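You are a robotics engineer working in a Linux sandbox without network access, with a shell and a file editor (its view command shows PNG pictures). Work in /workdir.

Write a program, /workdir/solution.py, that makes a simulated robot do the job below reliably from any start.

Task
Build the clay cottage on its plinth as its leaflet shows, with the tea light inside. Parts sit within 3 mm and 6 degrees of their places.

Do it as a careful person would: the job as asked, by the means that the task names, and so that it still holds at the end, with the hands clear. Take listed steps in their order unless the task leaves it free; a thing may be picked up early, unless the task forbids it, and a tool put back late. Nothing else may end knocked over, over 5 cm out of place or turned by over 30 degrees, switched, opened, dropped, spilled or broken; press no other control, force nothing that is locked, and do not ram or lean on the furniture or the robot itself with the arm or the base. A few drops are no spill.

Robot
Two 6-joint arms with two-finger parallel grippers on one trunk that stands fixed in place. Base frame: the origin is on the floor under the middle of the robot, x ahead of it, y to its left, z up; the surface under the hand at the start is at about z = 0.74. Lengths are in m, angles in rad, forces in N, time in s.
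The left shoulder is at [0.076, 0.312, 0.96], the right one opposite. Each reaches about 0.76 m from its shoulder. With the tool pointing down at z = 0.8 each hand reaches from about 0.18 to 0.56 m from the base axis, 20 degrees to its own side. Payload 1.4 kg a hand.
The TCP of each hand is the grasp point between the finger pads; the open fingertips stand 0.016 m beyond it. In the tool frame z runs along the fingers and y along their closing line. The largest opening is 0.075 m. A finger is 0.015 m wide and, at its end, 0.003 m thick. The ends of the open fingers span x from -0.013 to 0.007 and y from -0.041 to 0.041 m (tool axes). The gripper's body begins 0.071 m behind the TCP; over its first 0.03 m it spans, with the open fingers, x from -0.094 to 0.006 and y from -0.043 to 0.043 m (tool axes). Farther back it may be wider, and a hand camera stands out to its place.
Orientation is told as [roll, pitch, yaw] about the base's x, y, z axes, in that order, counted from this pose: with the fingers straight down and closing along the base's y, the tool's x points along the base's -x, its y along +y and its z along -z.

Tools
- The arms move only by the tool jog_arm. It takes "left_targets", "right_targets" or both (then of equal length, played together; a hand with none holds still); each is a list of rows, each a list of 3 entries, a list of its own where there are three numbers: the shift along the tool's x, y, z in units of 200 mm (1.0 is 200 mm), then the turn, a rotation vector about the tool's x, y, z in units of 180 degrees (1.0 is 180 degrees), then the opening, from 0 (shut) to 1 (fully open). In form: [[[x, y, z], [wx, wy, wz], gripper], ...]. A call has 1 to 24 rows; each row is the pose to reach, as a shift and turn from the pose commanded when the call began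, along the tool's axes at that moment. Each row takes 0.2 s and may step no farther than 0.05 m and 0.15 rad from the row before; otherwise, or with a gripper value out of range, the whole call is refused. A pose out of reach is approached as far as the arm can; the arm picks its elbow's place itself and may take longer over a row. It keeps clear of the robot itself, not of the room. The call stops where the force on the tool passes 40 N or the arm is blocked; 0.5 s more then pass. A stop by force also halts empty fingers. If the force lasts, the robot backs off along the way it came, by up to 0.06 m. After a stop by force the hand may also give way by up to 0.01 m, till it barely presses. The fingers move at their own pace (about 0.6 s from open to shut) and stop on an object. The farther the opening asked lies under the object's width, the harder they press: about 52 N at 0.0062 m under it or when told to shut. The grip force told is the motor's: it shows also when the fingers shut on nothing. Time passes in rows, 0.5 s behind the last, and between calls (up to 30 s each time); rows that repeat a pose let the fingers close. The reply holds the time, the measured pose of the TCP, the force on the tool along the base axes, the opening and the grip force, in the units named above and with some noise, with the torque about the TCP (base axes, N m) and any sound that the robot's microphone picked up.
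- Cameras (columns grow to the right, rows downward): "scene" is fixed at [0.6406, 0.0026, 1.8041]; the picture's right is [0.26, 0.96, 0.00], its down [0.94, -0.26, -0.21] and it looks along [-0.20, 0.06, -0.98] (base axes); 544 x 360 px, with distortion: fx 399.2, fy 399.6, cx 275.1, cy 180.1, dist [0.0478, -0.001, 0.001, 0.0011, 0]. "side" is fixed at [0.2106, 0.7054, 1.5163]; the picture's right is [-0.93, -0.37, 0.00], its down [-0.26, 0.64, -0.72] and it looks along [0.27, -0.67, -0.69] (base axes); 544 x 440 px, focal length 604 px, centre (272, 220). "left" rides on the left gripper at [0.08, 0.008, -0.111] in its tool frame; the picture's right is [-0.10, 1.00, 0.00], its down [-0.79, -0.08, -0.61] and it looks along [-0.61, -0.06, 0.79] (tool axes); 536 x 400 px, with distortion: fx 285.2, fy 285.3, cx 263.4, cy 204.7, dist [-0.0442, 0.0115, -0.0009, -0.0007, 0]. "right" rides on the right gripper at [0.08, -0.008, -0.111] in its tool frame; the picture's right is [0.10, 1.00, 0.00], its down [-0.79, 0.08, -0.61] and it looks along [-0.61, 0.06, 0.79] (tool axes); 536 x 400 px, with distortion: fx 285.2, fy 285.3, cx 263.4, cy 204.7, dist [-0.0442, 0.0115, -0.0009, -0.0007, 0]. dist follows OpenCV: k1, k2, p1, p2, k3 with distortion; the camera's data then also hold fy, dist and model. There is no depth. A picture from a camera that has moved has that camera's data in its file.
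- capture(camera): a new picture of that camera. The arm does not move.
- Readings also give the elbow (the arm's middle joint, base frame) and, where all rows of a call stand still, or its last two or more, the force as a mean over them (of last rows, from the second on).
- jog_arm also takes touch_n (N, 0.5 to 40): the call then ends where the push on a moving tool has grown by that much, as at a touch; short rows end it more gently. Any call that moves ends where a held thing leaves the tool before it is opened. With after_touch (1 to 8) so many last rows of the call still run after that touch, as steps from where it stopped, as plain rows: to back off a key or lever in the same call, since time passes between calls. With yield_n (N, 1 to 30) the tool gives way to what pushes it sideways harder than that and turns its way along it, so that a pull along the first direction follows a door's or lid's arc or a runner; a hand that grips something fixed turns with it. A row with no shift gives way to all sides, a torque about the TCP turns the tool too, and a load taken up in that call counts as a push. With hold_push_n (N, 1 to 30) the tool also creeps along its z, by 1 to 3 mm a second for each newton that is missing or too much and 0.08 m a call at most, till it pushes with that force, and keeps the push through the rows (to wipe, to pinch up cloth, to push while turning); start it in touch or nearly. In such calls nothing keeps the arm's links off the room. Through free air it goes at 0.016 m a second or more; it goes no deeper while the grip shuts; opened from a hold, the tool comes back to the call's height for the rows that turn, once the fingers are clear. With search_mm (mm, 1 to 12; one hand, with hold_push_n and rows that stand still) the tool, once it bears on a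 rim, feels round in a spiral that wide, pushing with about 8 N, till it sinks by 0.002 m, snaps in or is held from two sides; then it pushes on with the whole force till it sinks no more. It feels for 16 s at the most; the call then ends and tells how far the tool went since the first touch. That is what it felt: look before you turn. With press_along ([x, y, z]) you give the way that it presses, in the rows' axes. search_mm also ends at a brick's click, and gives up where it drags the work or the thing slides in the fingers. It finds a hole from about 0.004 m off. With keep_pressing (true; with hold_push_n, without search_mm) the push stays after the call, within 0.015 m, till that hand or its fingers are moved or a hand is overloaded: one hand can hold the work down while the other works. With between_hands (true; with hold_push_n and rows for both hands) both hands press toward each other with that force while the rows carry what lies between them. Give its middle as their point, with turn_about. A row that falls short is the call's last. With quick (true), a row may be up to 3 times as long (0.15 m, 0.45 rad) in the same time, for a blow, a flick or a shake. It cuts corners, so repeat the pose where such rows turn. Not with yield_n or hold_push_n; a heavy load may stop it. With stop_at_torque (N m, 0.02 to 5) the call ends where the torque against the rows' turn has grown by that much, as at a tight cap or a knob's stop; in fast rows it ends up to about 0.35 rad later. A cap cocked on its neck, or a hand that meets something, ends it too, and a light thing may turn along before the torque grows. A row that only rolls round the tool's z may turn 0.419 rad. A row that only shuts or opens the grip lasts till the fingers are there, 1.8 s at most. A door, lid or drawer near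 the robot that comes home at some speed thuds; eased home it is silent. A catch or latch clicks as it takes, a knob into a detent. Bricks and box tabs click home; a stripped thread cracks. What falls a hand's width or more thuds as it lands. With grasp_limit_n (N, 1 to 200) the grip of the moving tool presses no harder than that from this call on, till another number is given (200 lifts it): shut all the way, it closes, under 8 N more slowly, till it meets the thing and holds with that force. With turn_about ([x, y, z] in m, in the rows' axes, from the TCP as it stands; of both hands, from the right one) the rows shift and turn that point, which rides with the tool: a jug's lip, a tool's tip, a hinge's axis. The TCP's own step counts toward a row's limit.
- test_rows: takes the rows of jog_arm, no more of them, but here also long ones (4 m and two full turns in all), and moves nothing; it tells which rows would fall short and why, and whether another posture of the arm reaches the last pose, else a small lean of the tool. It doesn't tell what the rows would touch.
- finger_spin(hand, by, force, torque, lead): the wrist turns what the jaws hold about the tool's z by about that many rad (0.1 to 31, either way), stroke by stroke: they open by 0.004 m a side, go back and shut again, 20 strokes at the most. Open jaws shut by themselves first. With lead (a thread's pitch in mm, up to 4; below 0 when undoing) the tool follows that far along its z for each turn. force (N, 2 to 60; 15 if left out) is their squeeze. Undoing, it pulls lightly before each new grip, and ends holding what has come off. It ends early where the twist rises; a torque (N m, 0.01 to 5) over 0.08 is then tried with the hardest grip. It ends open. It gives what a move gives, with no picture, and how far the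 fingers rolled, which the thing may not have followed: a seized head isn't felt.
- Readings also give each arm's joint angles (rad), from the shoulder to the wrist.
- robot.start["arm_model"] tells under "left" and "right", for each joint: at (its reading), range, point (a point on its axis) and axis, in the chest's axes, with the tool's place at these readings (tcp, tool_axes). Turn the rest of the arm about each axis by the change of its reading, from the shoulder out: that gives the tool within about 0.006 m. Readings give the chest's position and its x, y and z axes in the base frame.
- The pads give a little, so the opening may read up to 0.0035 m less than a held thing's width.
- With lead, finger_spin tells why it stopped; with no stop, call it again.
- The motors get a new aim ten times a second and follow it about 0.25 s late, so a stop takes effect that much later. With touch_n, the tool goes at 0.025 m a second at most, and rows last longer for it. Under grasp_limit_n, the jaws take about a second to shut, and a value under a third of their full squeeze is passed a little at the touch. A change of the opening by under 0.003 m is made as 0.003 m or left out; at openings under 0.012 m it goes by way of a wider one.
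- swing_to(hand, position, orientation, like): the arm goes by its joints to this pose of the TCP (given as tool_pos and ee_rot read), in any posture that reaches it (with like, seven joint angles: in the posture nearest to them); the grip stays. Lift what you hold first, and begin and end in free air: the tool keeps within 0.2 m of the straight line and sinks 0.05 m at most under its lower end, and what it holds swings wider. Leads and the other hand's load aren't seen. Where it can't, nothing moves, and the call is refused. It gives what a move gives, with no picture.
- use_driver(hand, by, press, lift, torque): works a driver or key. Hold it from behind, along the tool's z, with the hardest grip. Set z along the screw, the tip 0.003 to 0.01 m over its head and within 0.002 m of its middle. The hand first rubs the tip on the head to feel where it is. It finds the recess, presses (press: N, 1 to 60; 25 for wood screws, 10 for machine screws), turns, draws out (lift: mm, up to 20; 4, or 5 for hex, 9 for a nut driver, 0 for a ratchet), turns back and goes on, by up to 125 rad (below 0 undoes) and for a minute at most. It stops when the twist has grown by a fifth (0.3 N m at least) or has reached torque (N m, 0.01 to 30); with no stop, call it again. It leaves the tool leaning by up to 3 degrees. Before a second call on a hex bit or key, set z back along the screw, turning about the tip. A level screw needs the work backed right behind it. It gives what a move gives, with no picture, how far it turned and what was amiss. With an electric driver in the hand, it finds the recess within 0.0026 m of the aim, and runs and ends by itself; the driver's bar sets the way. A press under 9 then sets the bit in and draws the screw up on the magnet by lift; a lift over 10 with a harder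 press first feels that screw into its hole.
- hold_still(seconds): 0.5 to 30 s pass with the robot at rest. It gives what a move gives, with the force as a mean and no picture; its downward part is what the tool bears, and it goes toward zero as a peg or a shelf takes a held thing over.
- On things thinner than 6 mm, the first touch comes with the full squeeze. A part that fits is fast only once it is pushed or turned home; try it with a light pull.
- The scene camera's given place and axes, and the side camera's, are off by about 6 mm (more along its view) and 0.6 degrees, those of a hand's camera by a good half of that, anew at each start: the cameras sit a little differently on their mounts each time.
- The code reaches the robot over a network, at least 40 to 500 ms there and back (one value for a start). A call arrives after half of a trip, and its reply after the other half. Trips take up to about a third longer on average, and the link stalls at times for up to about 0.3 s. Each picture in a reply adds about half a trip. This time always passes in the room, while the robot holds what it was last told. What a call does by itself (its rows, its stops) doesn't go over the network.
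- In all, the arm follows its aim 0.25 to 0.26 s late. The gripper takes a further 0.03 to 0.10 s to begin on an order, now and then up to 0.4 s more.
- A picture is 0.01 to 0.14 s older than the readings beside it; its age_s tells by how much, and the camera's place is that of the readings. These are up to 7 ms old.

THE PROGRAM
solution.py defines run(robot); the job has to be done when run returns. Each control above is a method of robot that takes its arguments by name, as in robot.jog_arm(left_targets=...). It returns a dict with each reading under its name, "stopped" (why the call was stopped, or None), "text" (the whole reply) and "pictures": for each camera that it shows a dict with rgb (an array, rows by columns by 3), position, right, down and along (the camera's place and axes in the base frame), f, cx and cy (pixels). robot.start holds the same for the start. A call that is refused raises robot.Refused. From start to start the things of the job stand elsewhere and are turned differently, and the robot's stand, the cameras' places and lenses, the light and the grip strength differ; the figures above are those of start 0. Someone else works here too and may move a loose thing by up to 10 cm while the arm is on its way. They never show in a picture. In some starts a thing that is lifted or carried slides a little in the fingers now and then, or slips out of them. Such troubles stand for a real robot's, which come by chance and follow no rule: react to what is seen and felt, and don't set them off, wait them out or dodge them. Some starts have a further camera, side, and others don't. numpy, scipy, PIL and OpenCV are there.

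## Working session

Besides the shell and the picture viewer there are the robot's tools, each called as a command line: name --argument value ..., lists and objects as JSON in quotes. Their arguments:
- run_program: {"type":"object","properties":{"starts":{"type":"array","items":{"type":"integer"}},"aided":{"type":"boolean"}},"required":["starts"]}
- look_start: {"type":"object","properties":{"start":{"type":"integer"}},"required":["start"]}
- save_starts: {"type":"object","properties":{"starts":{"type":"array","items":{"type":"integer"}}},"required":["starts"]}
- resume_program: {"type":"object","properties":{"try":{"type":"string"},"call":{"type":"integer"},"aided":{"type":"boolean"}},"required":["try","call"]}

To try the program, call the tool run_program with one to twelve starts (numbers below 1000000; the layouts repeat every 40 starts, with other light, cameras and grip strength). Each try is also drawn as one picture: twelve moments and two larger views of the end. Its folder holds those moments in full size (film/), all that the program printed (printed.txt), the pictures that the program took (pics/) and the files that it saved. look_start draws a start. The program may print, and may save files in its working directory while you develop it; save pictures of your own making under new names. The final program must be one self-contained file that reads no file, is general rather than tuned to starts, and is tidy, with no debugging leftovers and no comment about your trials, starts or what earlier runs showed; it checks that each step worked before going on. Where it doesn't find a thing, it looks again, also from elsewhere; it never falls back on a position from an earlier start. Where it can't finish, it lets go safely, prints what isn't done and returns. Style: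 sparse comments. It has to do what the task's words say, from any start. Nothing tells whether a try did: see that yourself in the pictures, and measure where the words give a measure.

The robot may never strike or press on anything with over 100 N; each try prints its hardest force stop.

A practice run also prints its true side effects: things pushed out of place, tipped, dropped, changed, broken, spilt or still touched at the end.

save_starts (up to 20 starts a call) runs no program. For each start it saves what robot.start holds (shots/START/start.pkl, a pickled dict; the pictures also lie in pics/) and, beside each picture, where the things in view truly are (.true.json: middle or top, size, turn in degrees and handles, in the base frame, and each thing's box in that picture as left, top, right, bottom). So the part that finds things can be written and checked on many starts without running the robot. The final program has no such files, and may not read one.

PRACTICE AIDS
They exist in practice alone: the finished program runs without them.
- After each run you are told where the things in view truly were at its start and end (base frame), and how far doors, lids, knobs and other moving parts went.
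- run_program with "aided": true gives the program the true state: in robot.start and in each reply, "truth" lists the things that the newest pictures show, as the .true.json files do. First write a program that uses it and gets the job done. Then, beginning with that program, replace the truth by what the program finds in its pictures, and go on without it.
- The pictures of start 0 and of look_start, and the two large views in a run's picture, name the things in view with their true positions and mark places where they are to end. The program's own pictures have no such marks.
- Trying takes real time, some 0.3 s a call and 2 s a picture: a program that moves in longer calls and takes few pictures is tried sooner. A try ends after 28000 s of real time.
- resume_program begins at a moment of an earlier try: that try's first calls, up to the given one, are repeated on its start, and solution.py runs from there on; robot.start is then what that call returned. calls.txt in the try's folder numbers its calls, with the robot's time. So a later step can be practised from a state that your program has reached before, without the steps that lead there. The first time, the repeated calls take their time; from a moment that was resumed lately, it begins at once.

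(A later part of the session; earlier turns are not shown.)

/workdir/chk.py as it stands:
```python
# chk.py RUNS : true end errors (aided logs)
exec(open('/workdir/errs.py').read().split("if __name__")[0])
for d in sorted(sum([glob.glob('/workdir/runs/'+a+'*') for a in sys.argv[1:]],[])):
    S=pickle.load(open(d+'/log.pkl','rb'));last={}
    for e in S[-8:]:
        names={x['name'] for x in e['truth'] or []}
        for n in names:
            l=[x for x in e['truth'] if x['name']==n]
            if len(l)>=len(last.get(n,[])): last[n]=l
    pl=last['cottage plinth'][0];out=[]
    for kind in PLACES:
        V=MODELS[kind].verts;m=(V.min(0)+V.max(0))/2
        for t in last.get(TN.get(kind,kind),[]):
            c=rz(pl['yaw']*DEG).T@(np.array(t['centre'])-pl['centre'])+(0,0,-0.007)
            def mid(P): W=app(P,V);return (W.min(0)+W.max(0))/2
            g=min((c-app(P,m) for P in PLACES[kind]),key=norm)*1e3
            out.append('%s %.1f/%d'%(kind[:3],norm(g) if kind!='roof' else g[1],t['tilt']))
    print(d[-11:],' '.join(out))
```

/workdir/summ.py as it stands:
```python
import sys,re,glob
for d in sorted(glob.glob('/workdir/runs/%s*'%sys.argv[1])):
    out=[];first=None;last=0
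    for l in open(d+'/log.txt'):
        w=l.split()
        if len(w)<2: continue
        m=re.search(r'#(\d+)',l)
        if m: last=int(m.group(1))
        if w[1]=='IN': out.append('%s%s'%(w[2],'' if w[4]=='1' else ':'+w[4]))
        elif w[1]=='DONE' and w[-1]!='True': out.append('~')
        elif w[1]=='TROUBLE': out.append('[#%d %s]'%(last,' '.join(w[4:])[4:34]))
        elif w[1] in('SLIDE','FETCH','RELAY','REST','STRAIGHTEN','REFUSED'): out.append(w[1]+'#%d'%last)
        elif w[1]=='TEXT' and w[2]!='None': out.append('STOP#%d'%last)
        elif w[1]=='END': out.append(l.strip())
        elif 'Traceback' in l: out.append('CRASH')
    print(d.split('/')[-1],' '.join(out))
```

run_program --starts '[36,37,54,57,83,108,70,71,64,41,45,49]' --aided true

```text
start 36: the program ran to its end; ended at 1265 s after 654 calls; force stops 0; side effects: none; picture: runs/027_start36/film.png
truly, at the start (base frame, m): cottage plinth middle [0.439, -0.036, 0.747], turned 75.0 degrees; doorway gable middle [0.464, 0.274, 0.789], turned -87.0 degrees; window gable middle [0.47, 0.169, 0.789], turned -87.0 degrees; side wall middle [0.409, 0.271, 0.773], turned -87.0 degrees; side wall middle [0.415, 0.167, 0.773], turned -87.0 degrees; clay door middle [0.36, 0.164, 0.768], turned -87.0 degrees; clay fence middle [0.355, 0.268, 0.763], turned -87.0 degrees; roof half middle [0.485, -0.238, 0.752], turned -80.0 degrees; roof half middle [0.204, -0.302, 0.752], turned 165.0 degrees; roof ridge middle [0.327, -0.227, 0.756], turned -88.0 degrees; chimney middle [0.329, -0.274, 0.763], turned -88.0 degrees; poplar tree middle [0.331, -0.319, 0.78], turned -88.0 degrees; round tree middle [0.333, -0.364, 0.766], turned -88.0 degrees; battery tea light middle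 [0.202, 0.126, 0.758], turned 58.0 degrees; slotted board middle [0.412, 0.219, 0.747], turned -87.0 degrees; peg board middle [0.33, -0.294, 0.747], turned -88.0 degrees
truly, at the end (base frame, m): cottage plinth middle [0.434, -0.041, 0.747], turned 87.0 degrees; doorway gable middle [0.455, -0.041, 0.789], turned -93.0 degrees; window gable middle [0.389, -0.038, 0.789], turned -93.0 degrees; side wall middle [0.423, -0.005, 0.773], turned -3.0 degrees; side wall middle [0.42, -0.073, 0.773], turned -3.0 degrees; clay door middle [0.472, -0.058, 0.768], turned -3.0 degrees; clay fence middle [0.475, 0.024, 0.763], turned -93.0 degrees; roof half middle [0.485, -0.238, 0.752], turned -80.0 degrees; roof half middle [0.204, -0.302, 0.752], turned 165.0 degrees; roof ridge middle [0.327, -0.227, 0.756], turned -88.0 degrees; chimney middle [0.329, -0.274, 0.763], turned -88.0 degrees; poplar tree middle [0.331, -0.319, 0.78], turned -88.0 degrees; round tree middle [0.333, -0.364, 0.766], turned -88.0 degrees; battery tea light middle [0.422, -0.04, 0.767], turned 125.0 degrees; clock movement middle [0.292, -0.561, 0.774], turned -98.0 degrees; sunflower dial middle [0.439, -0.515, 0.749], turned -80.0 degrees
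Trying again: the plinth is not where it was.
Trying again: no grasp brings the roof to its place.
Trying again: no grasp brings the roof to its place.
Trying again: no grasp brings the roof to its place.
Not in place: roof 1, roof 2, ridge, chimney, poplar, round tree.

start 37: the program ran to its end; ended at 1217 s after 702 calls; force stops 0; side effects: none; picture: runs/027_start37/film.png
truly, at the start (base frame, m): cottage plinth middle [0.44, -0.04, 0.747], turned -92.0 degrees; doorway gable middle [0.438, 0.256, 0.789], turned -93.0 degrees; window gable middle [0.434, 0.151, 0.789], turned -93.0 degrees; side wall middle [0.383, 0.258, 0.773], turned -93.0 degrees; side wall middle [0.379, 0.154, 0.773], turned -93.0 degrees; clay door middle [0.324, 0.157, 0.768], turned -93.0 degrees; clay fence middle [0.329, 0.261, 0.763], turned -93.0 degrees; roof half middle [0.577, 0.08, 0.752], turned 156.0 degrees; roof half middle [0.652, -0.28, 0.752], turned 2.0 degrees; roof ridge middle [0.377, -0.225, 0.756], turned -106.0 degrees; chimney middle [0.364, -0.27, 0.763], turned -106.0 degrees; poplar tree middle [0.351, -0.313, 0.78], turned -106.0 degrees; round tree middle [0.338, -0.356, 0.766], turned -106.0 degrees; battery tea light middle [0.3, 0.052, 0.758], turned 88.0 degrees; slotted board middle [0.381, 0.206, 0.747], turned -93.0 degrees; peg board middle [0.358, -0.289, 0.747], turned -106.0 degrees
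truly, at the end (base frame, m): cottage plinth middle [0.439, -0.04, 0.747], turned -91.0 degrees; doorway gable middle [0.418, -0.041, 0.789], turned 89.0 degrees; window gable middle [0.484, -0.042, 0.789], turned -91.0 degrees; side wall middle [0.45, -0.075, 0.773], turned -1.0 degrees; side wall middle [0.451, -0.007, 0.773], turned -1.0 degrees; clay door middle [0.4, -0.024, 0.768], turned 179.0 degrees; clay fence middle [0.399, -0.106, 0.763], turned 89.0 degrees; roof half middle [0.452, -0.012, 0.822], turned 89.0 degrees; roof half middle [0.45, -0.071, 0.822], turned -91.0 degrees; roof ridge middle [0.451, -0.042, 0.836], turned -91.0 degrees; chimney middle [0.451, -0.042, 0.855], turned 169.0 degrees; poplar tree middle [0.474, 0.038, 0.782], turned 49.0 degrees; round tree middle [0.464, -0.122, 0.768], turned -71.0 degrees; battery tea light middle [0.45, -0.042, 0.767], turned 17.0 degrees; clock movement middle [0.342, -0.561, 0.774], turned -98.0 degrees; sunflower dial middle [0.489, -0.515, 0.749], turned -80.0 degrees
The cottage is built.

start 54: the program ran to its end; ended at 1765 s after 822 calls; force stops 0; side effects: none; picture: runs/027_start54/film.png
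truly, at the start (base frame, m): cottage plinth middle [0.322, 0.024, 0.747], turned -94.0 degrees; doorway gable middle [0.505, 0.317, 0.789], turned -91.0 degrees; window gable middle [0.502, 0.212, 0.789], turned -91.0 degrees; side wall middle [0.45, 0.317, 0.773], turned -91.0 degrees; side wall middle [0.447, 0.213, 0.773], turned -91.0 degrees; clay door middle [0.392, 0.214, 0.768], turned -91.0 degrees; clay fence middle [0.395, 0.318, 0.763], turned -91.0 degrees; roof half middle [0.485, 0.066, 0.752], turned -84.0 degrees; roof half middle [0.536, -0.141, 0.752], turned -77.0 degrees; roof ridge middle [0.36, -0.176, 0.756], turned -71.0 degrees; chimney middle [0.375, -0.22, 0.763], turned -71.0 degrees; poplar tree middle [0.39, -0.263, 0.78], turned -71.0 degrees; round tree middle [0.404, -0.306, 0.766], turned -71.0 degrees; battery tea light middle [0.32, 0.256, 0.758], turned 146.0 degrees; peg board middle [0.382, -0.239, 0.747], turned -71.0 degrees; slotted board middle [0.448, 0.265, 0.747], turned -91.0 degrees
truly, at the end (base frame, m): cottage plinth middle [0.329, -0.012, 0.747], turned -65.0 degrees; doorway gable middle [0.31, -0.021, 0.789], turned -65.0 degrees; window gable middle [0.37, 0.007, 0.789], turned -65.0 degrees; side wall middle [0.355, -0.038, 0.773], turned -156.0 degrees; side wall middle [0.325, 0.024, 0.773], turned 25.0 degrees; clay door middle [0.286, -0.014, 0.768], turned -155.0 degrees; clay fence middle [0.322, -0.088, 0.763], turned -65.0 degrees; roof half middle [0.353, -0.033, 0.822], turned -65.0 degrees; roof half middle [0.329, 0.02, 0.822], turned 115.0 degrees; roof ridge middle [0.34, -0.008, 0.836], turned -65.0 degrees; chimney middle [0.34, -0.009, 0.855], turned -44.0 degrees; poplar tree middle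 [0.327, 0.074, 0.782], turned -65.0 degrees; round tree middle [0.387, -0.074, 0.768], turned 115.0 degrees; battery tea light middle [0.34, -0.007, 0.767], turned -98.0 degrees; clock movement middle [0.342, -0.511, 0.774], turned -98.0 degrees; clock case middle [0.449, -0.68, 0.755], turned -90.0 degrees
Trying again: the wall has missed its place.
Trying again: the wall sits badly in the fingers.
Trying again: the wall has missed its place.
The cottage is built.

start 57: the program ran to its end; ended at 1796 s after 867 calls; force stops 0; side effects: none; picture: runs/027_start57/film.png
truly, at the start (base frame, m): cottage plinth middle [0.512, 0.016, 0.747], turned -23.0 degrees; doorway gable middle [0.585, 0.317, 0.789], turned -84.0 degrees; window gable middle [0.595, 0.213, 0.789], turned -84.0 degrees; side wall middle [0.531, 0.311, 0.773], turned -84.0 degrees; side wall middle [0.541, 0.207, 0.773], turned -84.0 degrees; clay door middle [0.486, 0.202, 0.768], turned -84.0 degrees; clay fence middle [0.476, 0.306, 0.763], turned -84.0 degrees; roof half middle [0.553, -0.153, 0.752], turned -87.0 degrees; roof half middle [0.544, -0.266, 0.752], turned 59.0 degrees; roof ridge middle [0.425, -0.154, 0.756], turned -99.0 degrees; chimney middle [0.417, -0.2, 0.763], turned -99.0 degrees; poplar tree middle [0.41, -0.245, 0.78], turned -99.0 degrees; round tree middle [0.403, -0.289, 0.766], turned -99.0 degrees; battery tea light middle [0.292, -0.038, 0.758], turned 104.0 degrees; peg board middle [0.414, -0.22, 0.747], turned -99.0 degrees; slotted board middle [0.536, 0.259, 0.747], turned -84.0 degrees
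truly, at the end (base frame, m): cottage plinth middle [0.403, 0.003, 0.747], turned -55.0 degrees; doorway gable middle [0.386, -0.01, 0.789], turned -55.0 degrees; window gable middle [0.441, 0.028, 0.789], turned -55.0 degrees; side wall middle [0.395, 0.037, 0.773], turned -145.0 degrees; side wall middle [0.433, -0.019, 0.773], turned 35.0 degrees; clay door middle [0.362, -0.006, 0.768], turned 35.0 degrees; clay fence middle [0.41, -0.074, 0.763], turned 125.0 degrees; roof half middle [0.43, -0.015, 0.822], turned -56.0 degrees; roof half middle [0.397, 0.034, 0.822], turned 124.0 degrees; roof ridge middle [0.412, 0.009, 0.836], turned -56.0 degrees; chimney middle [0.413, 0.009, 0.855], turned 164.0 degrees; poplar tree middle [0.386, 0.087, 0.782], turned 24.0 degrees; round tree middle [0.472, -0.048, 0.768], turned -55.0 degrees; battery tea light middle [0.414, 0.009, 0.767], turned 108.0 degrees; clock movement middle [0.392, -0.511, 0.774], turned -98.0 degrees; clock case middle [0.499, -0.68, 0.755], turned -90.0 degrees
Trying again: the wall does not go into its place.
Trying again: the roof is not where it was.
The cottage is built.

start 83: the program ran to its end; ended at 1371 s after 764 calls; force stops 0; side effects: none; picture: runs/027_start83/film.png
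truly, at the start (base frame, m): cottage plinth middle [0.574, 0.017, 0.747], turned -80.0 degrees; doorway gable middle [0.591, 0.32, 0.789], turned -88.0 degrees; window gable middle [0.594, 0.215, 0.789], turned -88.0 degrees; side wall middle [0.536, 0.318, 0.773], turned -88.0 degrees; side wall middle [0.539, 0.214, 0.773], turned -88.0 degrees; clay door middle [0.484, 0.212, 0.768], turned -88.0 degrees; clay fence middle [0.481, 0.316, 0.763], turned -88.0 degrees; roof half middle [0.587, -0.153, 0.752], turned 70.0 degrees; roof half middle [0.676, -0.295, 0.752], turned 92.0 degrees; roof ridge middle [0.47, -0.158, 0.756], turned -94.0 degrees; chimney middle [0.467, -0.205, 0.763], turned -94.0 degrees; poplar tree middle [0.463, -0.25, 0.78], turned -94.0 degrees; round tree middle [0.46, -0.295, 0.766], turned -94.0 degrees; battery tea light middle [0.447, 0.014, 0.758], turned -73.0 degrees; clock movement middle [0.442, -0.511, 0.774], turned -98.0 degrees; peg board middle [0.465, -0.225, 0.747], turned -94.0 degrees
truly, at the end (base frame, m): cottage plinth middle [0.405, 0.002, 0.747], turned -70.0 degrees; doorway gable middle [0.386, -0.005, 0.789], turned -70.0 degrees; window gable middle [0.448, 0.017, 0.789], turned -70.0 degrees; side wall middle [0.406, 0.038, 0.773], turned -160.0 degrees; side wall middle [0.428, -0.026, 0.773], turned 20.0 degrees; clay door middle [0.363, 0.004, 0.768], turned -160.0 degrees; clay fence middle [0.393, -0.073, 0.763], turned 110.0 degrees; roof half middle [0.426, -0.022, 0.822], turned -70.0 degrees; roof half middle [0.407, 0.034, 0.822], turned 110.0 degrees; roof ridge middle [0.416, 0.005, 0.836], turned -70.0 degrees; chimney middle [0.416, 0.005, 0.855], turned -171.0 degrees; poplar tree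 middle [0.41, 0.089, 0.782], turned -50.0 degrees; round tree middle [0.459, -0.064, 0.768], turned -70.0 degrees; battery tea light middle [0.417, 0.006, 0.767], turned 98.0 degrees; clock movement middle [0.442, -0.511, 0.774], turned -98.0 degrees; clock case middle [0.549, -0.68, 0.755], turned -90.0 degrees
The cottage is built.

start 108: the program ran to its end; ended at 2247 s after 1033 calls; force stops 0; side effects: none; picture: runs/027_start108/film.png
truly, at the start (base frame, m): cottage plinth middle [0.545, -0.058, 0.747], turned 1.0 degrees; doorway gable middle [0.641, 0.185, 0.789], turned -104.0 degrees; window gable middle [0.616, 0.083, 0.789], turned -104.0 degrees; side wall middle [0.588, 0.198, 0.773], turned -104.0 degrees; side wall middle [0.562, 0.097, 0.773], turned -104.0 degrees; clay door middle [0.509, 0.11, 0.768], turned -104.0 degrees; clay fence middle [0.534, 0.211, 0.763], turned -104.0 degrees; roof half middle [0.761, -0.376, 0.752], turned 126.0 degrees; roof half middle [0.544, -0.354, 0.752], turned 0.0 degrees; roof ridge middle [0.39, -0.209, 0.756], turned -73.0 degrees; chimney middle [0.403, -0.254, 0.763], turned -73.0 degrees; poplar tree middle [0.416, -0.297, 0.78], turned -73.0 degrees; round tree middle [0.429, -0.34, 0.766], turned -73.0 degrees; battery tea light middle [0.39, -0.027, 0.758], turned -22.0 degrees; peg board middle [0.409, -0.273, 0.747], turned -73.0 degrees; slotted board middle [0.575, 0.147, 0.747], turned -104.0 degrees
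truly, at the end (base frame, m): cottage plinth middle [0.413, -0.034, 0.747], turned -26.0 degrees; doorway gable middle [0.405, -0.053, 0.789], turned 154.0 degrees; window gable middle [0.433, 0.006, 0.789], turned 154.0 degrees; side wall middle [0.45, -0.039, 0.773], turned 64.0 degrees; side wall middle [0.388, -0.008, 0.773], turned -115.0 degrees; clay door middle [0.382, -0.063, 0.768], turned 64.0 degrees; clay fence middle [0.457, -0.097, 0.763], turned 154.0 degrees; roof half middle [0.446, -0.035, 0.822], turned -26.0 degrees; roof half middle [0.393, -0.011, 0.822], turned 154.0 degrees; roof ridge middle [0.42, -0.023, 0.836], turned -26.0 degrees; chimney middle [0.42, -0.023, 0.855], turned -146.0 degrees; poplar tree middle [0.357, 0.031, 0.782], turned -26.0 degrees; round tree middle [0.498, -0.044, 0.768], turned -145.0 degrees; battery tea light middle [0.42, -0.023, 0.767], turned -30.0 degrees; clock movement middle [0.442, -0.611, 0.774], turned -98.0 degrees; peg board middle [0.409, -0.273, 0.747], turned -73.0 degrees
Trying again: the tea light is not where it was.
The cottage is built.

start 70: the program ran to its end; ended at 1343 s after 689 calls; force stops 0; side effects: none; picture: runs/027_start70/film.png
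truly, at the start (base frame, m): cottage plinth middle [0.469, 0.064, 0.747], turned 82.0 degrees; doorway gable middle [0.508, 0.375, 0.789], turned -79.0 degrees; window gable middle [0.527, 0.272, 0.789], turned -79.0 degrees; side wall middle [0.454, 0.364, 0.773], turned -79.0 degrees; side wall middle [0.473, 0.262, 0.773], turned -79.0 degrees; clay door middle [0.419, 0.252, 0.768], turned -79.0 degrees; clay fence middle [0.4, 0.354, 0.763], turned -79.0 degrees; roof half middle [0.296, 0.015, 0.752], turned 29.0 degrees; roof half middle [0.457, -0.23, 0.752], turned -97.0 degrees; roof ridge middle [0.322, -0.116, 0.756], turned -90.0 degrees; chimney middle [0.322, -0.163, 0.763], turned -90.0 degrees; poplar tree middle [0.322, -0.208, 0.78], turned -90.0 degrees; round tree middle [0.322, -0.253, 0.766], turned -90.0 degrees; battery tea light middle [0.308, 0.111, 0.758], turned -1.0 degrees; peg board middle [0.322, -0.183, 0.747], turned -90.0 degrees; slotted board middle [0.463, 0.313, 0.747], turned -79.0 degrees
truly, at the end (base frame, m): cottage plinth middle [0.468, 0.065, 0.747], turned 82.0 degrees; doorway gable middle [0.489, 0.062, 0.789], turned 82.0 degrees; window gable middle [0.424, 0.072, 0.789], turned -98.0 degrees; side wall middle [0.461, 0.101, 0.773], turned -8.0 degrees; side wall middle [0.452, 0.033, 0.773], turned -8.0 degrees; clay door middle [0.506, 0.044, 0.768], turned -8.0 degrees; clay fence middle [0.516, 0.126, 0.763], turned -98.0 degrees; roof half middle [0.46, 0.096, 0.822], turned 82.0 degrees; roof half middle [0.452, 0.038, 0.822], turned -98.0 degrees; roof ridge middle [0.456, 0.067, 0.836], turned -98.0 degrees; chimney middle [0.457, 0.067, 0.855], turned -139.0 degrees; poplar tree middle [0.423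, -0.009, 0.782], turned 82.0 degrees; round tree middle [0.454, 0.148, 0.768], turned -98.0 degrees; battery tea light middle [0.457, 0.068, 0.767], turned -79.0 degrees; clock movement middle [0.292, -0.461, 0.774], turned -98.0 degrees; clock case middle [0.399, -0.63, 0.755], turned -90.0 degrees
The cottage is built.

start 71: the program ran to its end; ended at 1279 s after 685 calls; force stops 0; side effects: none; picture: runs/027_start71/film.png
truly, at the start (base frame, m): cottage plinth middle [0.391, 0.089, 0.747], turned -166.0 degrees; doorway gable middle [0.42, 0.363, 0.789], turned -88.0 degrees; window gable middle [0.423, 0.259, 0.789], turned -88.0 degrees; side wall middle [0.365, 0.361, 0.773], turned -88.0 degrees; side wall middle [0.368, 0.257, 0.773], turned -88.0 degrees; clay door middle [0.313, 0.256, 0.768], turned -88.0 degrees; clay fence middle [0.31, 0.36, 0.763], turned -88.0 degrees; roof half middle [0.52, -0.162, 0.752], turned 22.0 degrees; roof half middle [0.67, -0.165, 0.752], turned -115.0 degrees; roof ridge middle [0.341, -0.112, 0.756], turned -101.0 degrees; chimney middle [0.333, -0.158, 0.763], turned -101.0 degrees; poplar tree middle [0.324, -0.202, 0.78], turned -101.0 degrees; round tree middle [0.316, -0.247, 0.766], turned -101.0 degrees; battery tea light middle [0.216, -0.111, 0.758], turned 94.0 degrees; slotted board middle [0.366, 0.309, 0.747], turned -88.0 degrees; peg board middle [0.329, -0.178, 0.747], turned -101.0 degrees
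truly, at the end (base frame, m): cottage plinth middle [0.395, 0.051, 0.747], turned 156.0 degrees; doorway gable middle [0.403, 0.071, 0.789], turned 155.0 degrees; window gable middle [0.376, 0.011, 0.789], turned -24.0 degrees; side wall middle [0.42, 0.026, 0.773], turned 65.0 degrees; side wall middle [0.359, 0.056, 0.773], turned -115.0 degrees; clay door middle [0.425, 0.081, 0.768], turned 66.0 degrees; clay fence middle [0.35, 0.113, 0.763], turned 156.0 degrees; roof half middle [0.362, 0.052, 0.822], turned 156.0 degrees; roof half middle [0.416, 0.029, 0.822], turned -24.0 degrees; roof ridge middle [0.389, 0.039, 0.836], turned 156.0 degrees; chimney middle [0.39, 0.039, 0.855], turned -85.0 degrees; poplar tree middle [0.453, -0.013, 0.782], turned 116.0 degrees; round tree middle [0.311, 0.06, 0.768], turned 136.0 degrees; battery tea light middle [0.39, 0.041, 0.767], turned -11.0 degrees; clock movement middle [0.292, -0.461, 0.774], turned -98.0 degrees; clock case middle [0.399, -0.63, 0.755], turned -90.0 degrees
The cottage is built.

start 64: the program ran to its end; ended at 1823 s after 785 calls; force stops 0; side effects: none; picture: runs/027_start64/film.png
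truly, at the start (base frame, m): cottage plinth middle [0.326, 0.074, 0.747], turned -145.0 degrees; doorway gable middle [0.401, 0.369, 0.789], turned -85.0 degrees; window gable middle [0.411, 0.265, 0.789], turned -85.0 degrees; side wall middle [0.347, 0.364, 0.773], turned -85.0 degrees; side wall middle [0.356, 0.26, 0.773], turned -85.0 degrees; clay door middle [0.301, 0.255, 0.768], turned -85.0 degrees; clay fence middle [0.292, 0.359, 0.763], turned -85.0 degrees; roof half middle [0.502, -0.086, 0.752], turned -172.0 degrees; roof half middle [0.544, -0.251, 0.752], turned -87.0 degrees; roof ridge middle [0.335, -0.12, 0.756], turned -100.0 degrees; chimney middle [0.327, -0.167, 0.763], turned -100.0 degrees; poplar tree middle [0.319, -0.211, 0.78], turned -100.0 degrees; round tree middle [0.312, -0.255, 0.766], turned -100.0 degrees; battery tea light middle [0.527, 0.041, 0.758], turned -81.0 degrees; slotted board middle [0.351, 0.312, 0.747], turned -85.0 degrees; peg board middle [0.323, -0.186, 0.747], turned -100.0 degrees
truly, at the end (base frame, m): cottage plinth middle [0.342, 0.055, 0.747], turned -73.0 degrees; doorway gable middle [0.322, 0.048, 0.789], turned 107.0 degrees; window gable middle [0.385, 0.067, 0.789], turned -73.0 degrees; side wall middle [0.344, 0.091, 0.773], turned -162.0 degrees; side wall middle [0.363, 0.025, 0.773], turned 17.0 degrees; clay door middle [0.299, 0.059, 0.768], turned -162.0 degrees; clay fence middle [0.325, -0.02, 0.763], turned -72.0 degrees; roof half middle [0.362, 0.03, 0.822], turned -73.0 degrees; roof half middle [0.346, 0.086, 0.822], turned 107.0 degrees; roof ridge middle [0.354, 0.057, 0.836], turned -73.0 degrees; chimney middle [0.355, 0.057, 0.855], turned -33.0 degrees; poplar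 tree middle [0.351, 0.141, 0.782], turned -73.0 degrees; round tree middle [0.391, -0.014, 0.768], turned -53.0 degrees; battery tea light middle [0.354, 0.059, 0.767], turned -36.0 degrees; clock movement middle [0.292, -0.461, 0.774], turned -98.0 degrees; clock case middle [0.399, -0.63, 0.755], turned -90.0 degrees
Trying again: the window gable has missed its place.
The cottage is built.

start 41: the program ran to its end; ended at 1600 s after 785 calls; force stops 0; side effects: none; picture: runs/027_start41/film.png
truly, at the start (base frame, m): cottage plinth middle [0.489, 0.016, 0.747], turned -82.0 degrees; doorway gable middle [0.576, 0.323, 0.789], turned -89.0 degrees; window gable middle [0.579, 0.218, 0.789], turned -89.0 degrees; side wall middle [0.521, 0.321, 0.773], turned -89.0 degrees; side wall middle [0.524, 0.217, 0.773], turned -89.0 degrees; clay door middle [0.469, 0.216, 0.768], turned -89.0 degrees; clay fence middle [0.466, 0.32, 0.763], turned -89.0 degrees; roof half middle [0.642, 0.066, 0.752], turned 9.0 degrees; roof half middle [0.577, -0.198, 0.752], turned -140.0 degrees; roof ridge middle [0.376, -0.175, 0.756], turned -106.0 degrees; chimney middle [0.363, -0.221, 0.763], turned -106.0 degrees; poplar tree middle [0.351, -0.264, 0.78], turned -106.0 degrees; round tree middle [0.338, -0.307, 0.766], turned -106.0 degrees; battery tea light middle [0.348, -0.035, 0.758], turned 27.0 degrees; peg board middle [0.358, -0.24, 0.747], turned -106.0 degrees; slotted board middle [0.523, 0.269, 0.747], turned -89.0 degrees
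truly, at the end (base frame, m): cottage plinth middle [0.488, 0.016, 0.747], turned -82.0 degrees; doorway gable middle [0.468, 0.012, 0.789], turned 98.0 degrees; window gable middle [0.533, 0.021, 0.789], turned -82.0 degrees; side wall middle [0.496, 0.051, 0.773], turned -172.0 degrees; side wall middle [0.505, -0.017, 0.773], turned 8.0 degrees; clay door middle [0.447, 0.026, 0.768], turned 9.0 degrees; clay fence middle [0.46, -0.056, 0.763], turned 98.0 degrees; roof half middle [0.496, 0.046, 0.822], turned 98.0 degrees; roof half middle [0.504, -0.012, 0.822], turned -82.0 degrees; roof ridge middle [0.502, 0.018, 0.836], turned -82.0 degrees; chimney middle [0.502, 0.018, 0.855], turned 175.0 degrees; poplar tree middle [0.511, 0.099, 0.782], turned -144.0 degrees; round tree middle [0.527, -0.06, 0.768], turned -82.0 degrees; battery tea light middle [0.501, 0.017, 0.767], turned 106.0 degrees; clock movement middle [0.392, -0.511, 0.774], turned -98.0 degrees; clock case middle [0.499, -0.68, 0.755], turned -90.0 degrees
Trying again: no grasp brings the roof to its place.
Trying again: no grasp brings the roof to its place.
The cottage is built.

start 45: the program ran to its end; ended at 1378 s after 737 calls; force stops 0; side effects: none; picture: runs/027_start45/film.png
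truly, at the start (base frame, m): cottage plinth middle [0.508, -0.039, 0.747], turned 23.0 degrees; doorway gable middle [0.584, 0.268, 0.789], turned -88.0 degrees; window gable middle [0.587, 0.164, 0.789], turned -88.0 degrees; side wall middle [0.529, 0.266, 0.773], turned -88.0 degrees; side wall middle [0.532, 0.162, 0.773], turned -88.0 degrees; clay door middle [0.477, 0.16, 0.768], turned -88.0 degrees; clay fence middle [0.474, 0.264, 0.763], turned -88.0 degrees; roof half middle [0.306, -0.136, 0.752], turned 12.0 degrees; roof half middle [0.679, -0.257, 0.752], turned 31.0 degrees; roof ridge middle [0.416, -0.22, 0.756], turned -55.0 degrees; chimney middle [0.443, -0.258, 0.763], turned -55.0 degrees; poplar tree middle [0.469, -0.295, 0.78], turned -55.0 degrees; round tree middle [0.494, -0.332, 0.766], turned -55.0 degrees; battery tea light middle [0.407, 0.149, 0.758], turned -32.0 degrees; peg board middle [0.454, -0.275, 0.747], turned -55.0 degrees; slotted board middle [0.53, 0.214, 0.747], turned -88.0 degrees
truly, at the end (base frame, m): cottage plinth middle [0.374, -0.002, 0.747], turned -16.0 degrees; doorway gable middle [0.369, -0.022, 0.789], turned -16.0 degrees; window gable middle [0.387, 0.042, 0.789], turned -16.0 degrees; side wall middle [0.345, 0.02, 0.773], turned -106.0 degrees; side wall middle [0.411, 0.001, 0.773], turned -106.0 degrees; clay fence middle [0.429, -0.056, 0.763], turned -16.0 degrees; roof half middle [0.35, 0.017, 0.822], turned 164.0 degrees; roof half middle [0.406, 0.001, 0.822], turned -16.0 degrees; roof ridge middle [0.378, 0.008, 0.836], turned -16.0 degrees; chimney middle [0.378, 0.008, 0.855], turned -154.0 degrees; poplar tree middle [0.307, 0.052, 0.782], turned 5.0 degrees; round tree middle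 [0.459, 0.002, 0.768], turned -176.0 degrees; battery tea light middle [0.378, 0.01, 0.767], turned 12.0 degrees; clock movement middle [0.392, -0.561, 0.774], turned -98.0 degrees; sunflower dial middle [0.539, -0.515, 0.749], turned -80.0 degrees; clock case middle [0.499, -0.73, 0.755], turned -90.0 degrees
The cottage is built.

start 49: the program ran to its end; ended at 1530 s after 780 calls; force stops 0; side effects: none; picture: runs/027_start49/film.png
truly, at the start (base frame, m): cottage plinth middle [0.537, 0.067, 0.747], turned -169.0 degrees; doorway gable middle [0.652, 0.325, 0.789], turned -102.0 degrees; window gable middle [0.631, 0.223, 0.789], turned -102.0 degrees; side wall middle [0.598, 0.336, 0.773], turned -102.0 degrees; side wall middle [0.577, 0.234, 0.773], turned -102.0 degrees; clay door middle [0.523, 0.245, 0.768], turned -102.0 degrees; clay fence middle [0.544, 0.347, 0.763], turned -102.0 degrees; roof half middle [0.672, -0.097, 0.752], turned 72.0 degrees; roof half middle [0.679, -0.21, 0.752], turned -81.0 degrees; roof ridge middle [0.441, -0.094, 0.756], turned -60.0 degrees; chimney middle [0.464, -0.135, 0.763], turned -60.0 degrees; poplar tree middle [0.487, -0.173, 0.78], turned -60.0 degrees; round tree middle [0.51, -0.212, 0.766], turned -60.0 degrees; battery tea light middle [0.445, 0.262, 0.758], turned -3.0 degrees; clock movement middle [0.442, -0.461, 0.774], turned -98.0 degrees; sunflower dial middle [0.589, -0.415, 0.749], turned -80.0 degrees
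truly, at the end (base frame, m): cottage plinth middle [0.397, 0.073, 0.747], turned 164.0 degrees; doorway gable middle [0.403, 0.093, 0.789], turned 164.0 degrees; window gable middle [0.384, 0.03, 0.789], turned 164.0 degrees; side wall middle [0.361, 0.071, 0.773], turned 73.0 degrees; side wall middle [0.425, 0.051, 0.773], turned 73.0 degrees; clay door middle [0.423, 0.106, 0.768], turned -107.0 degrees; clay fence middle [0.344, 0.128, 0.763], turned 163.0 degrees; roof half middle [0.365, 0.071, 0.822], turned 164.0 degrees; roof half middle [0.421, 0.052, 0.822], turned -16.0 degrees; roof ridge middle [0.393, 0.062, 0.836], turned -16.0 degrees; chimney middle [0.393, 0.062, 0.855], turned -137.0 degrees; poplar tree middle [0.463, 0.018, 0.782], turned -176.0 degrees; round tree middle [0.312, 0.07, 0.768], turned 3.0 degrees; battery tea light middle [0.393, 0.061, 0.767], turned -19.0 degrees; clock movement middle [0.442, -0.461, 0.774], turned -98.0 degrees; clock case middle [0.549, -0.63, 0.755], turned -90.0 degrees
The cottage is built.
```

```bash
cd /workdir && python summ.py 027 && python chk.py 027
```

```text
027_start108 RELAY#15 [#18 tea light is not where it was] RELAY#22 tea ~ SLIDE#38 tea gW SLIDE#77 gD w2 w2 w1 w1 SLIDE#139 door fen r2:2 FETCH#200 FETCH#206 FETCH#212 FETCH#218 FETCH#224 FETCH#230 FETCH#236 FETCH#242 RELAY#246 r1 ~ r1:2 rid chi pop rnd 2247 END real 2566 cpu 442 []
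027_start36 SLIDE#15 [#17 plinth is not where it was] tea gD gW w1 w1 w2 w2 fen door FETCH#146 RELAY#146 [#146 rasp brings the roof to its pl] FETCH#150 RELAY#150 [#150 rasp brings the roof to its pl] FETCH#154 RELAY#154 [#154 rasp brings the roof to its pl] FETCH#158 SLIDE#158 FETCH#163 SLIDE#163 FETCH#169 SLIDE#169 FETCH#176 SLIDE#176 FETCH#181 SLIDE#181 FETCH#186 SLIDE#186 FETCH#191 SLIDE#191 FETCH#196 SLIDE#196 FETCH#201 SLIDE#201 FETCH#206 SLIDE#206 FETCH#211 SLIDE#211 1265 END real 1976 cpu 325 ['roof 1', 'roof 2', 'ridge', 'chimney', 'poplar', 'round tree']
027_start37 tea gW gD w2 w2 w1 w1 door fen r1 RELAY#157 r2 ~ r2 rid chi rnd pop 1216 END real 1679 cpu 240 []
027_start41 tea gD gW w1 w1 w2 w2 fen door r2 FETCH#164 FETCH#170 FETCH#174 RELAY#174 [#174 rasp brings the roof to its pl] FETCH#176 RELAY#176 [#176 rasp brings the roof to its pl] RELAY#178 r1 ~ r1:2 SLIDE#218 rid chi rnd pop 1600 END real 2232 cpu 360 []
027_start45 SLIDE#16 tea SLIDE#37 gW gD SLIDE#76 w2 w2 w1 w1 door fen ~ r2 r1 rid chi pop rnd 1378 END real 2271 cpu 419 []
027_start49 SLIDE#15 tea SLIDE#36 gW gD w2 w2 w1 w1 SLIDE#115 door fen r2 RELAY#173 r1 ~ r1 rid chi pop rnd 1530 END real 2286 cpu 389 []
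027_start54 SLIDE#16 tea gD gW w1 [#91 wall has missed its place] [#99 wall sits badly in the fingers] REST#102 RELAY#102 [#112 wall has missed its place] REST#115 RELAY#115 w1 ~ w2 w2 w1 w1 fen door r1 r2 rid:2 chi pop rnd 1765 END real 2704 cpu 588 []
027_start57 SLIDE#15 tea SLIDE#36 gD SLIDE#58 gW w1 [#119 wall does not go into its plac] w1 w1 w2 w2 fen door [#198 roof is not where it was] r1:2 r2:2 rid chi rnd pop 1796 END real 2375 cpu 398 []
027_start64 SLIDE#15 tea gD [#71 window gable has missed its pl] gW:2 w1 w1 w2 w2 fen door:2 r2 r1:3 rid chi rnd pop 1823 END real 2385 cpu 401 []
027_start70 tea gD gW w1 w1 w2 w2 fen door r1 r2 rid STRAIGHTEN#198 chi:2 rnd pop 1343 END real 1909 cpu 286 []
027_start71 SLIDE#16 SLIDE#21 tea gD gW w1 w1 w2 w2 fen door r2 r1 rid chi rnd pop 1279 END real 2162 cpu 384 []
027_start83 RELAY#15 tea ~ SLIDE#32 tea SLIDE#55 gD gW w1 w1 w2 w2 fen door r2 r1:2 rid chi rnd pop 1371 END real 2138 cpu 356 []
27_start108 tea 1.8/0 doo 1.1/0 win 0.5/0 wal 1.6/0 wal 0.7/0 fen 1.3/0 doo 1.4/0 roo 1.6/35 roo -0.1/35 rid 1.8/0 chi 1.8/0 pop 1.2/0 rou 1.5/0
027_start36 tea 0.4/0 doo 1.2/0 win 0.8/0 wal 1.7/0 wal 1.4/0 fen 1.2/0 doo 1.7/0 roo -73.2/0 roo 204.0/0 rid 224.3/0 chi 267.7/0 pop 210.2/0 rou 411.8/0
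027_start37 tea 2.1/0 doo 1.4/0 win 1.3/0 wal 1.0/0 wal 1.1/0 fen 1.1/0 doo 1.3/0 roo 0.5/35 roo -0.5/35 rid 1.8/0 chi 1.8/0 pop 1.4/0 rou 1.7/0
027_start41 tea 1.3/0 doo 1.2/0 win 1.5/0 wal 1.0/0 wal 1.2/0 fen 1.4/0 doo 1.1/0 roo 0.1/35 roo -0.1/35 rid 2.2/0 chi 2.2/0 pop 1.1/0 rou 1.2/0
027_start45 tea 0.9/0 doo 0.7/0 win 1.3/0 wal 1.3/0 wal 1.4/0 fen 2.2/0 doo 1.0/0 roo -0.4/35 roo -0.3/35 rid 1.7/0 chi 1.7/0 pop 0.9/0 rou 0.7/0
027_start49 tea 0.9/0 doo 0.4/0 win 0.7/0 wal 0.5/0 wal 1.8/0 fen 0.3/0 doo 1.0/0 roo -1.3/35 roo 1.6/35 rid 1.0/0 chi 0.9/0 pop 1.6/0 rou 1.1/0
027_start54 tea 0.2/0 doo 0.4/0 win 0.6/0 wal 0.9/0 wal 0.7/0 fen 0.5/0 doo 0.6/0 roo 0.9/35 roo 1.5/35 rid 1.2/0 chi 2.1/0 pop 1.3/0 rou 0.9/0
027_start57 tea 1.5/0 doo 1.2/0 win 1.6/0 wal 1.9/0 wal 1.3/0 fen 1.2/0 doo 1.0/0 roo -0.2/35 roo 0.9/35 rid 1.3/0 chi 0.9/0 pop 1.5/0 rou 1.4/0
027_start64 tea 0.7/0 doo 1.0/0 win 1.1/0 wal 0.7/0 wal 1.2/0 fen 0.8/0 doo 0.7/0 roo -0.2/35 roo 0.9/35 rid 1.6/0 chi 2.2/0 pop 0.5/0 rou 0.4/0
027_start70 tea 1.6/0 doo 0.6/0 win 0.8/0 wal 0.8/0 wal 0.8/0 fen 1.5/0 doo 1.5/0 roo 0.2/35 roo 0.1/35 rid 0.5/0 chi 1.0/0 pop 0.5/0 rou 1.6/0
027_start71 tea 1.0/0 doo 1.2/0 win 1.1/0 wal 1.3/0 wal 2.2/0 fen 0.5/0 doo 1.4/0 roo 0.5/35 roo -0.4/35 rid 1.6/0 chi 1.1/0 pop 1.3/0 rou 1.1/0
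027_start83 tea 0.8/0 doo 0.4/0 win 1.1/0 wal 1.4/0 wal 0.5/0 fen 1.1/0 doo 0.9/0 roo -0.5/35 roo 0.8/35 rid 1.2/0 chi 1.2/0 pop 0.5/0 rou 1.3/0
```

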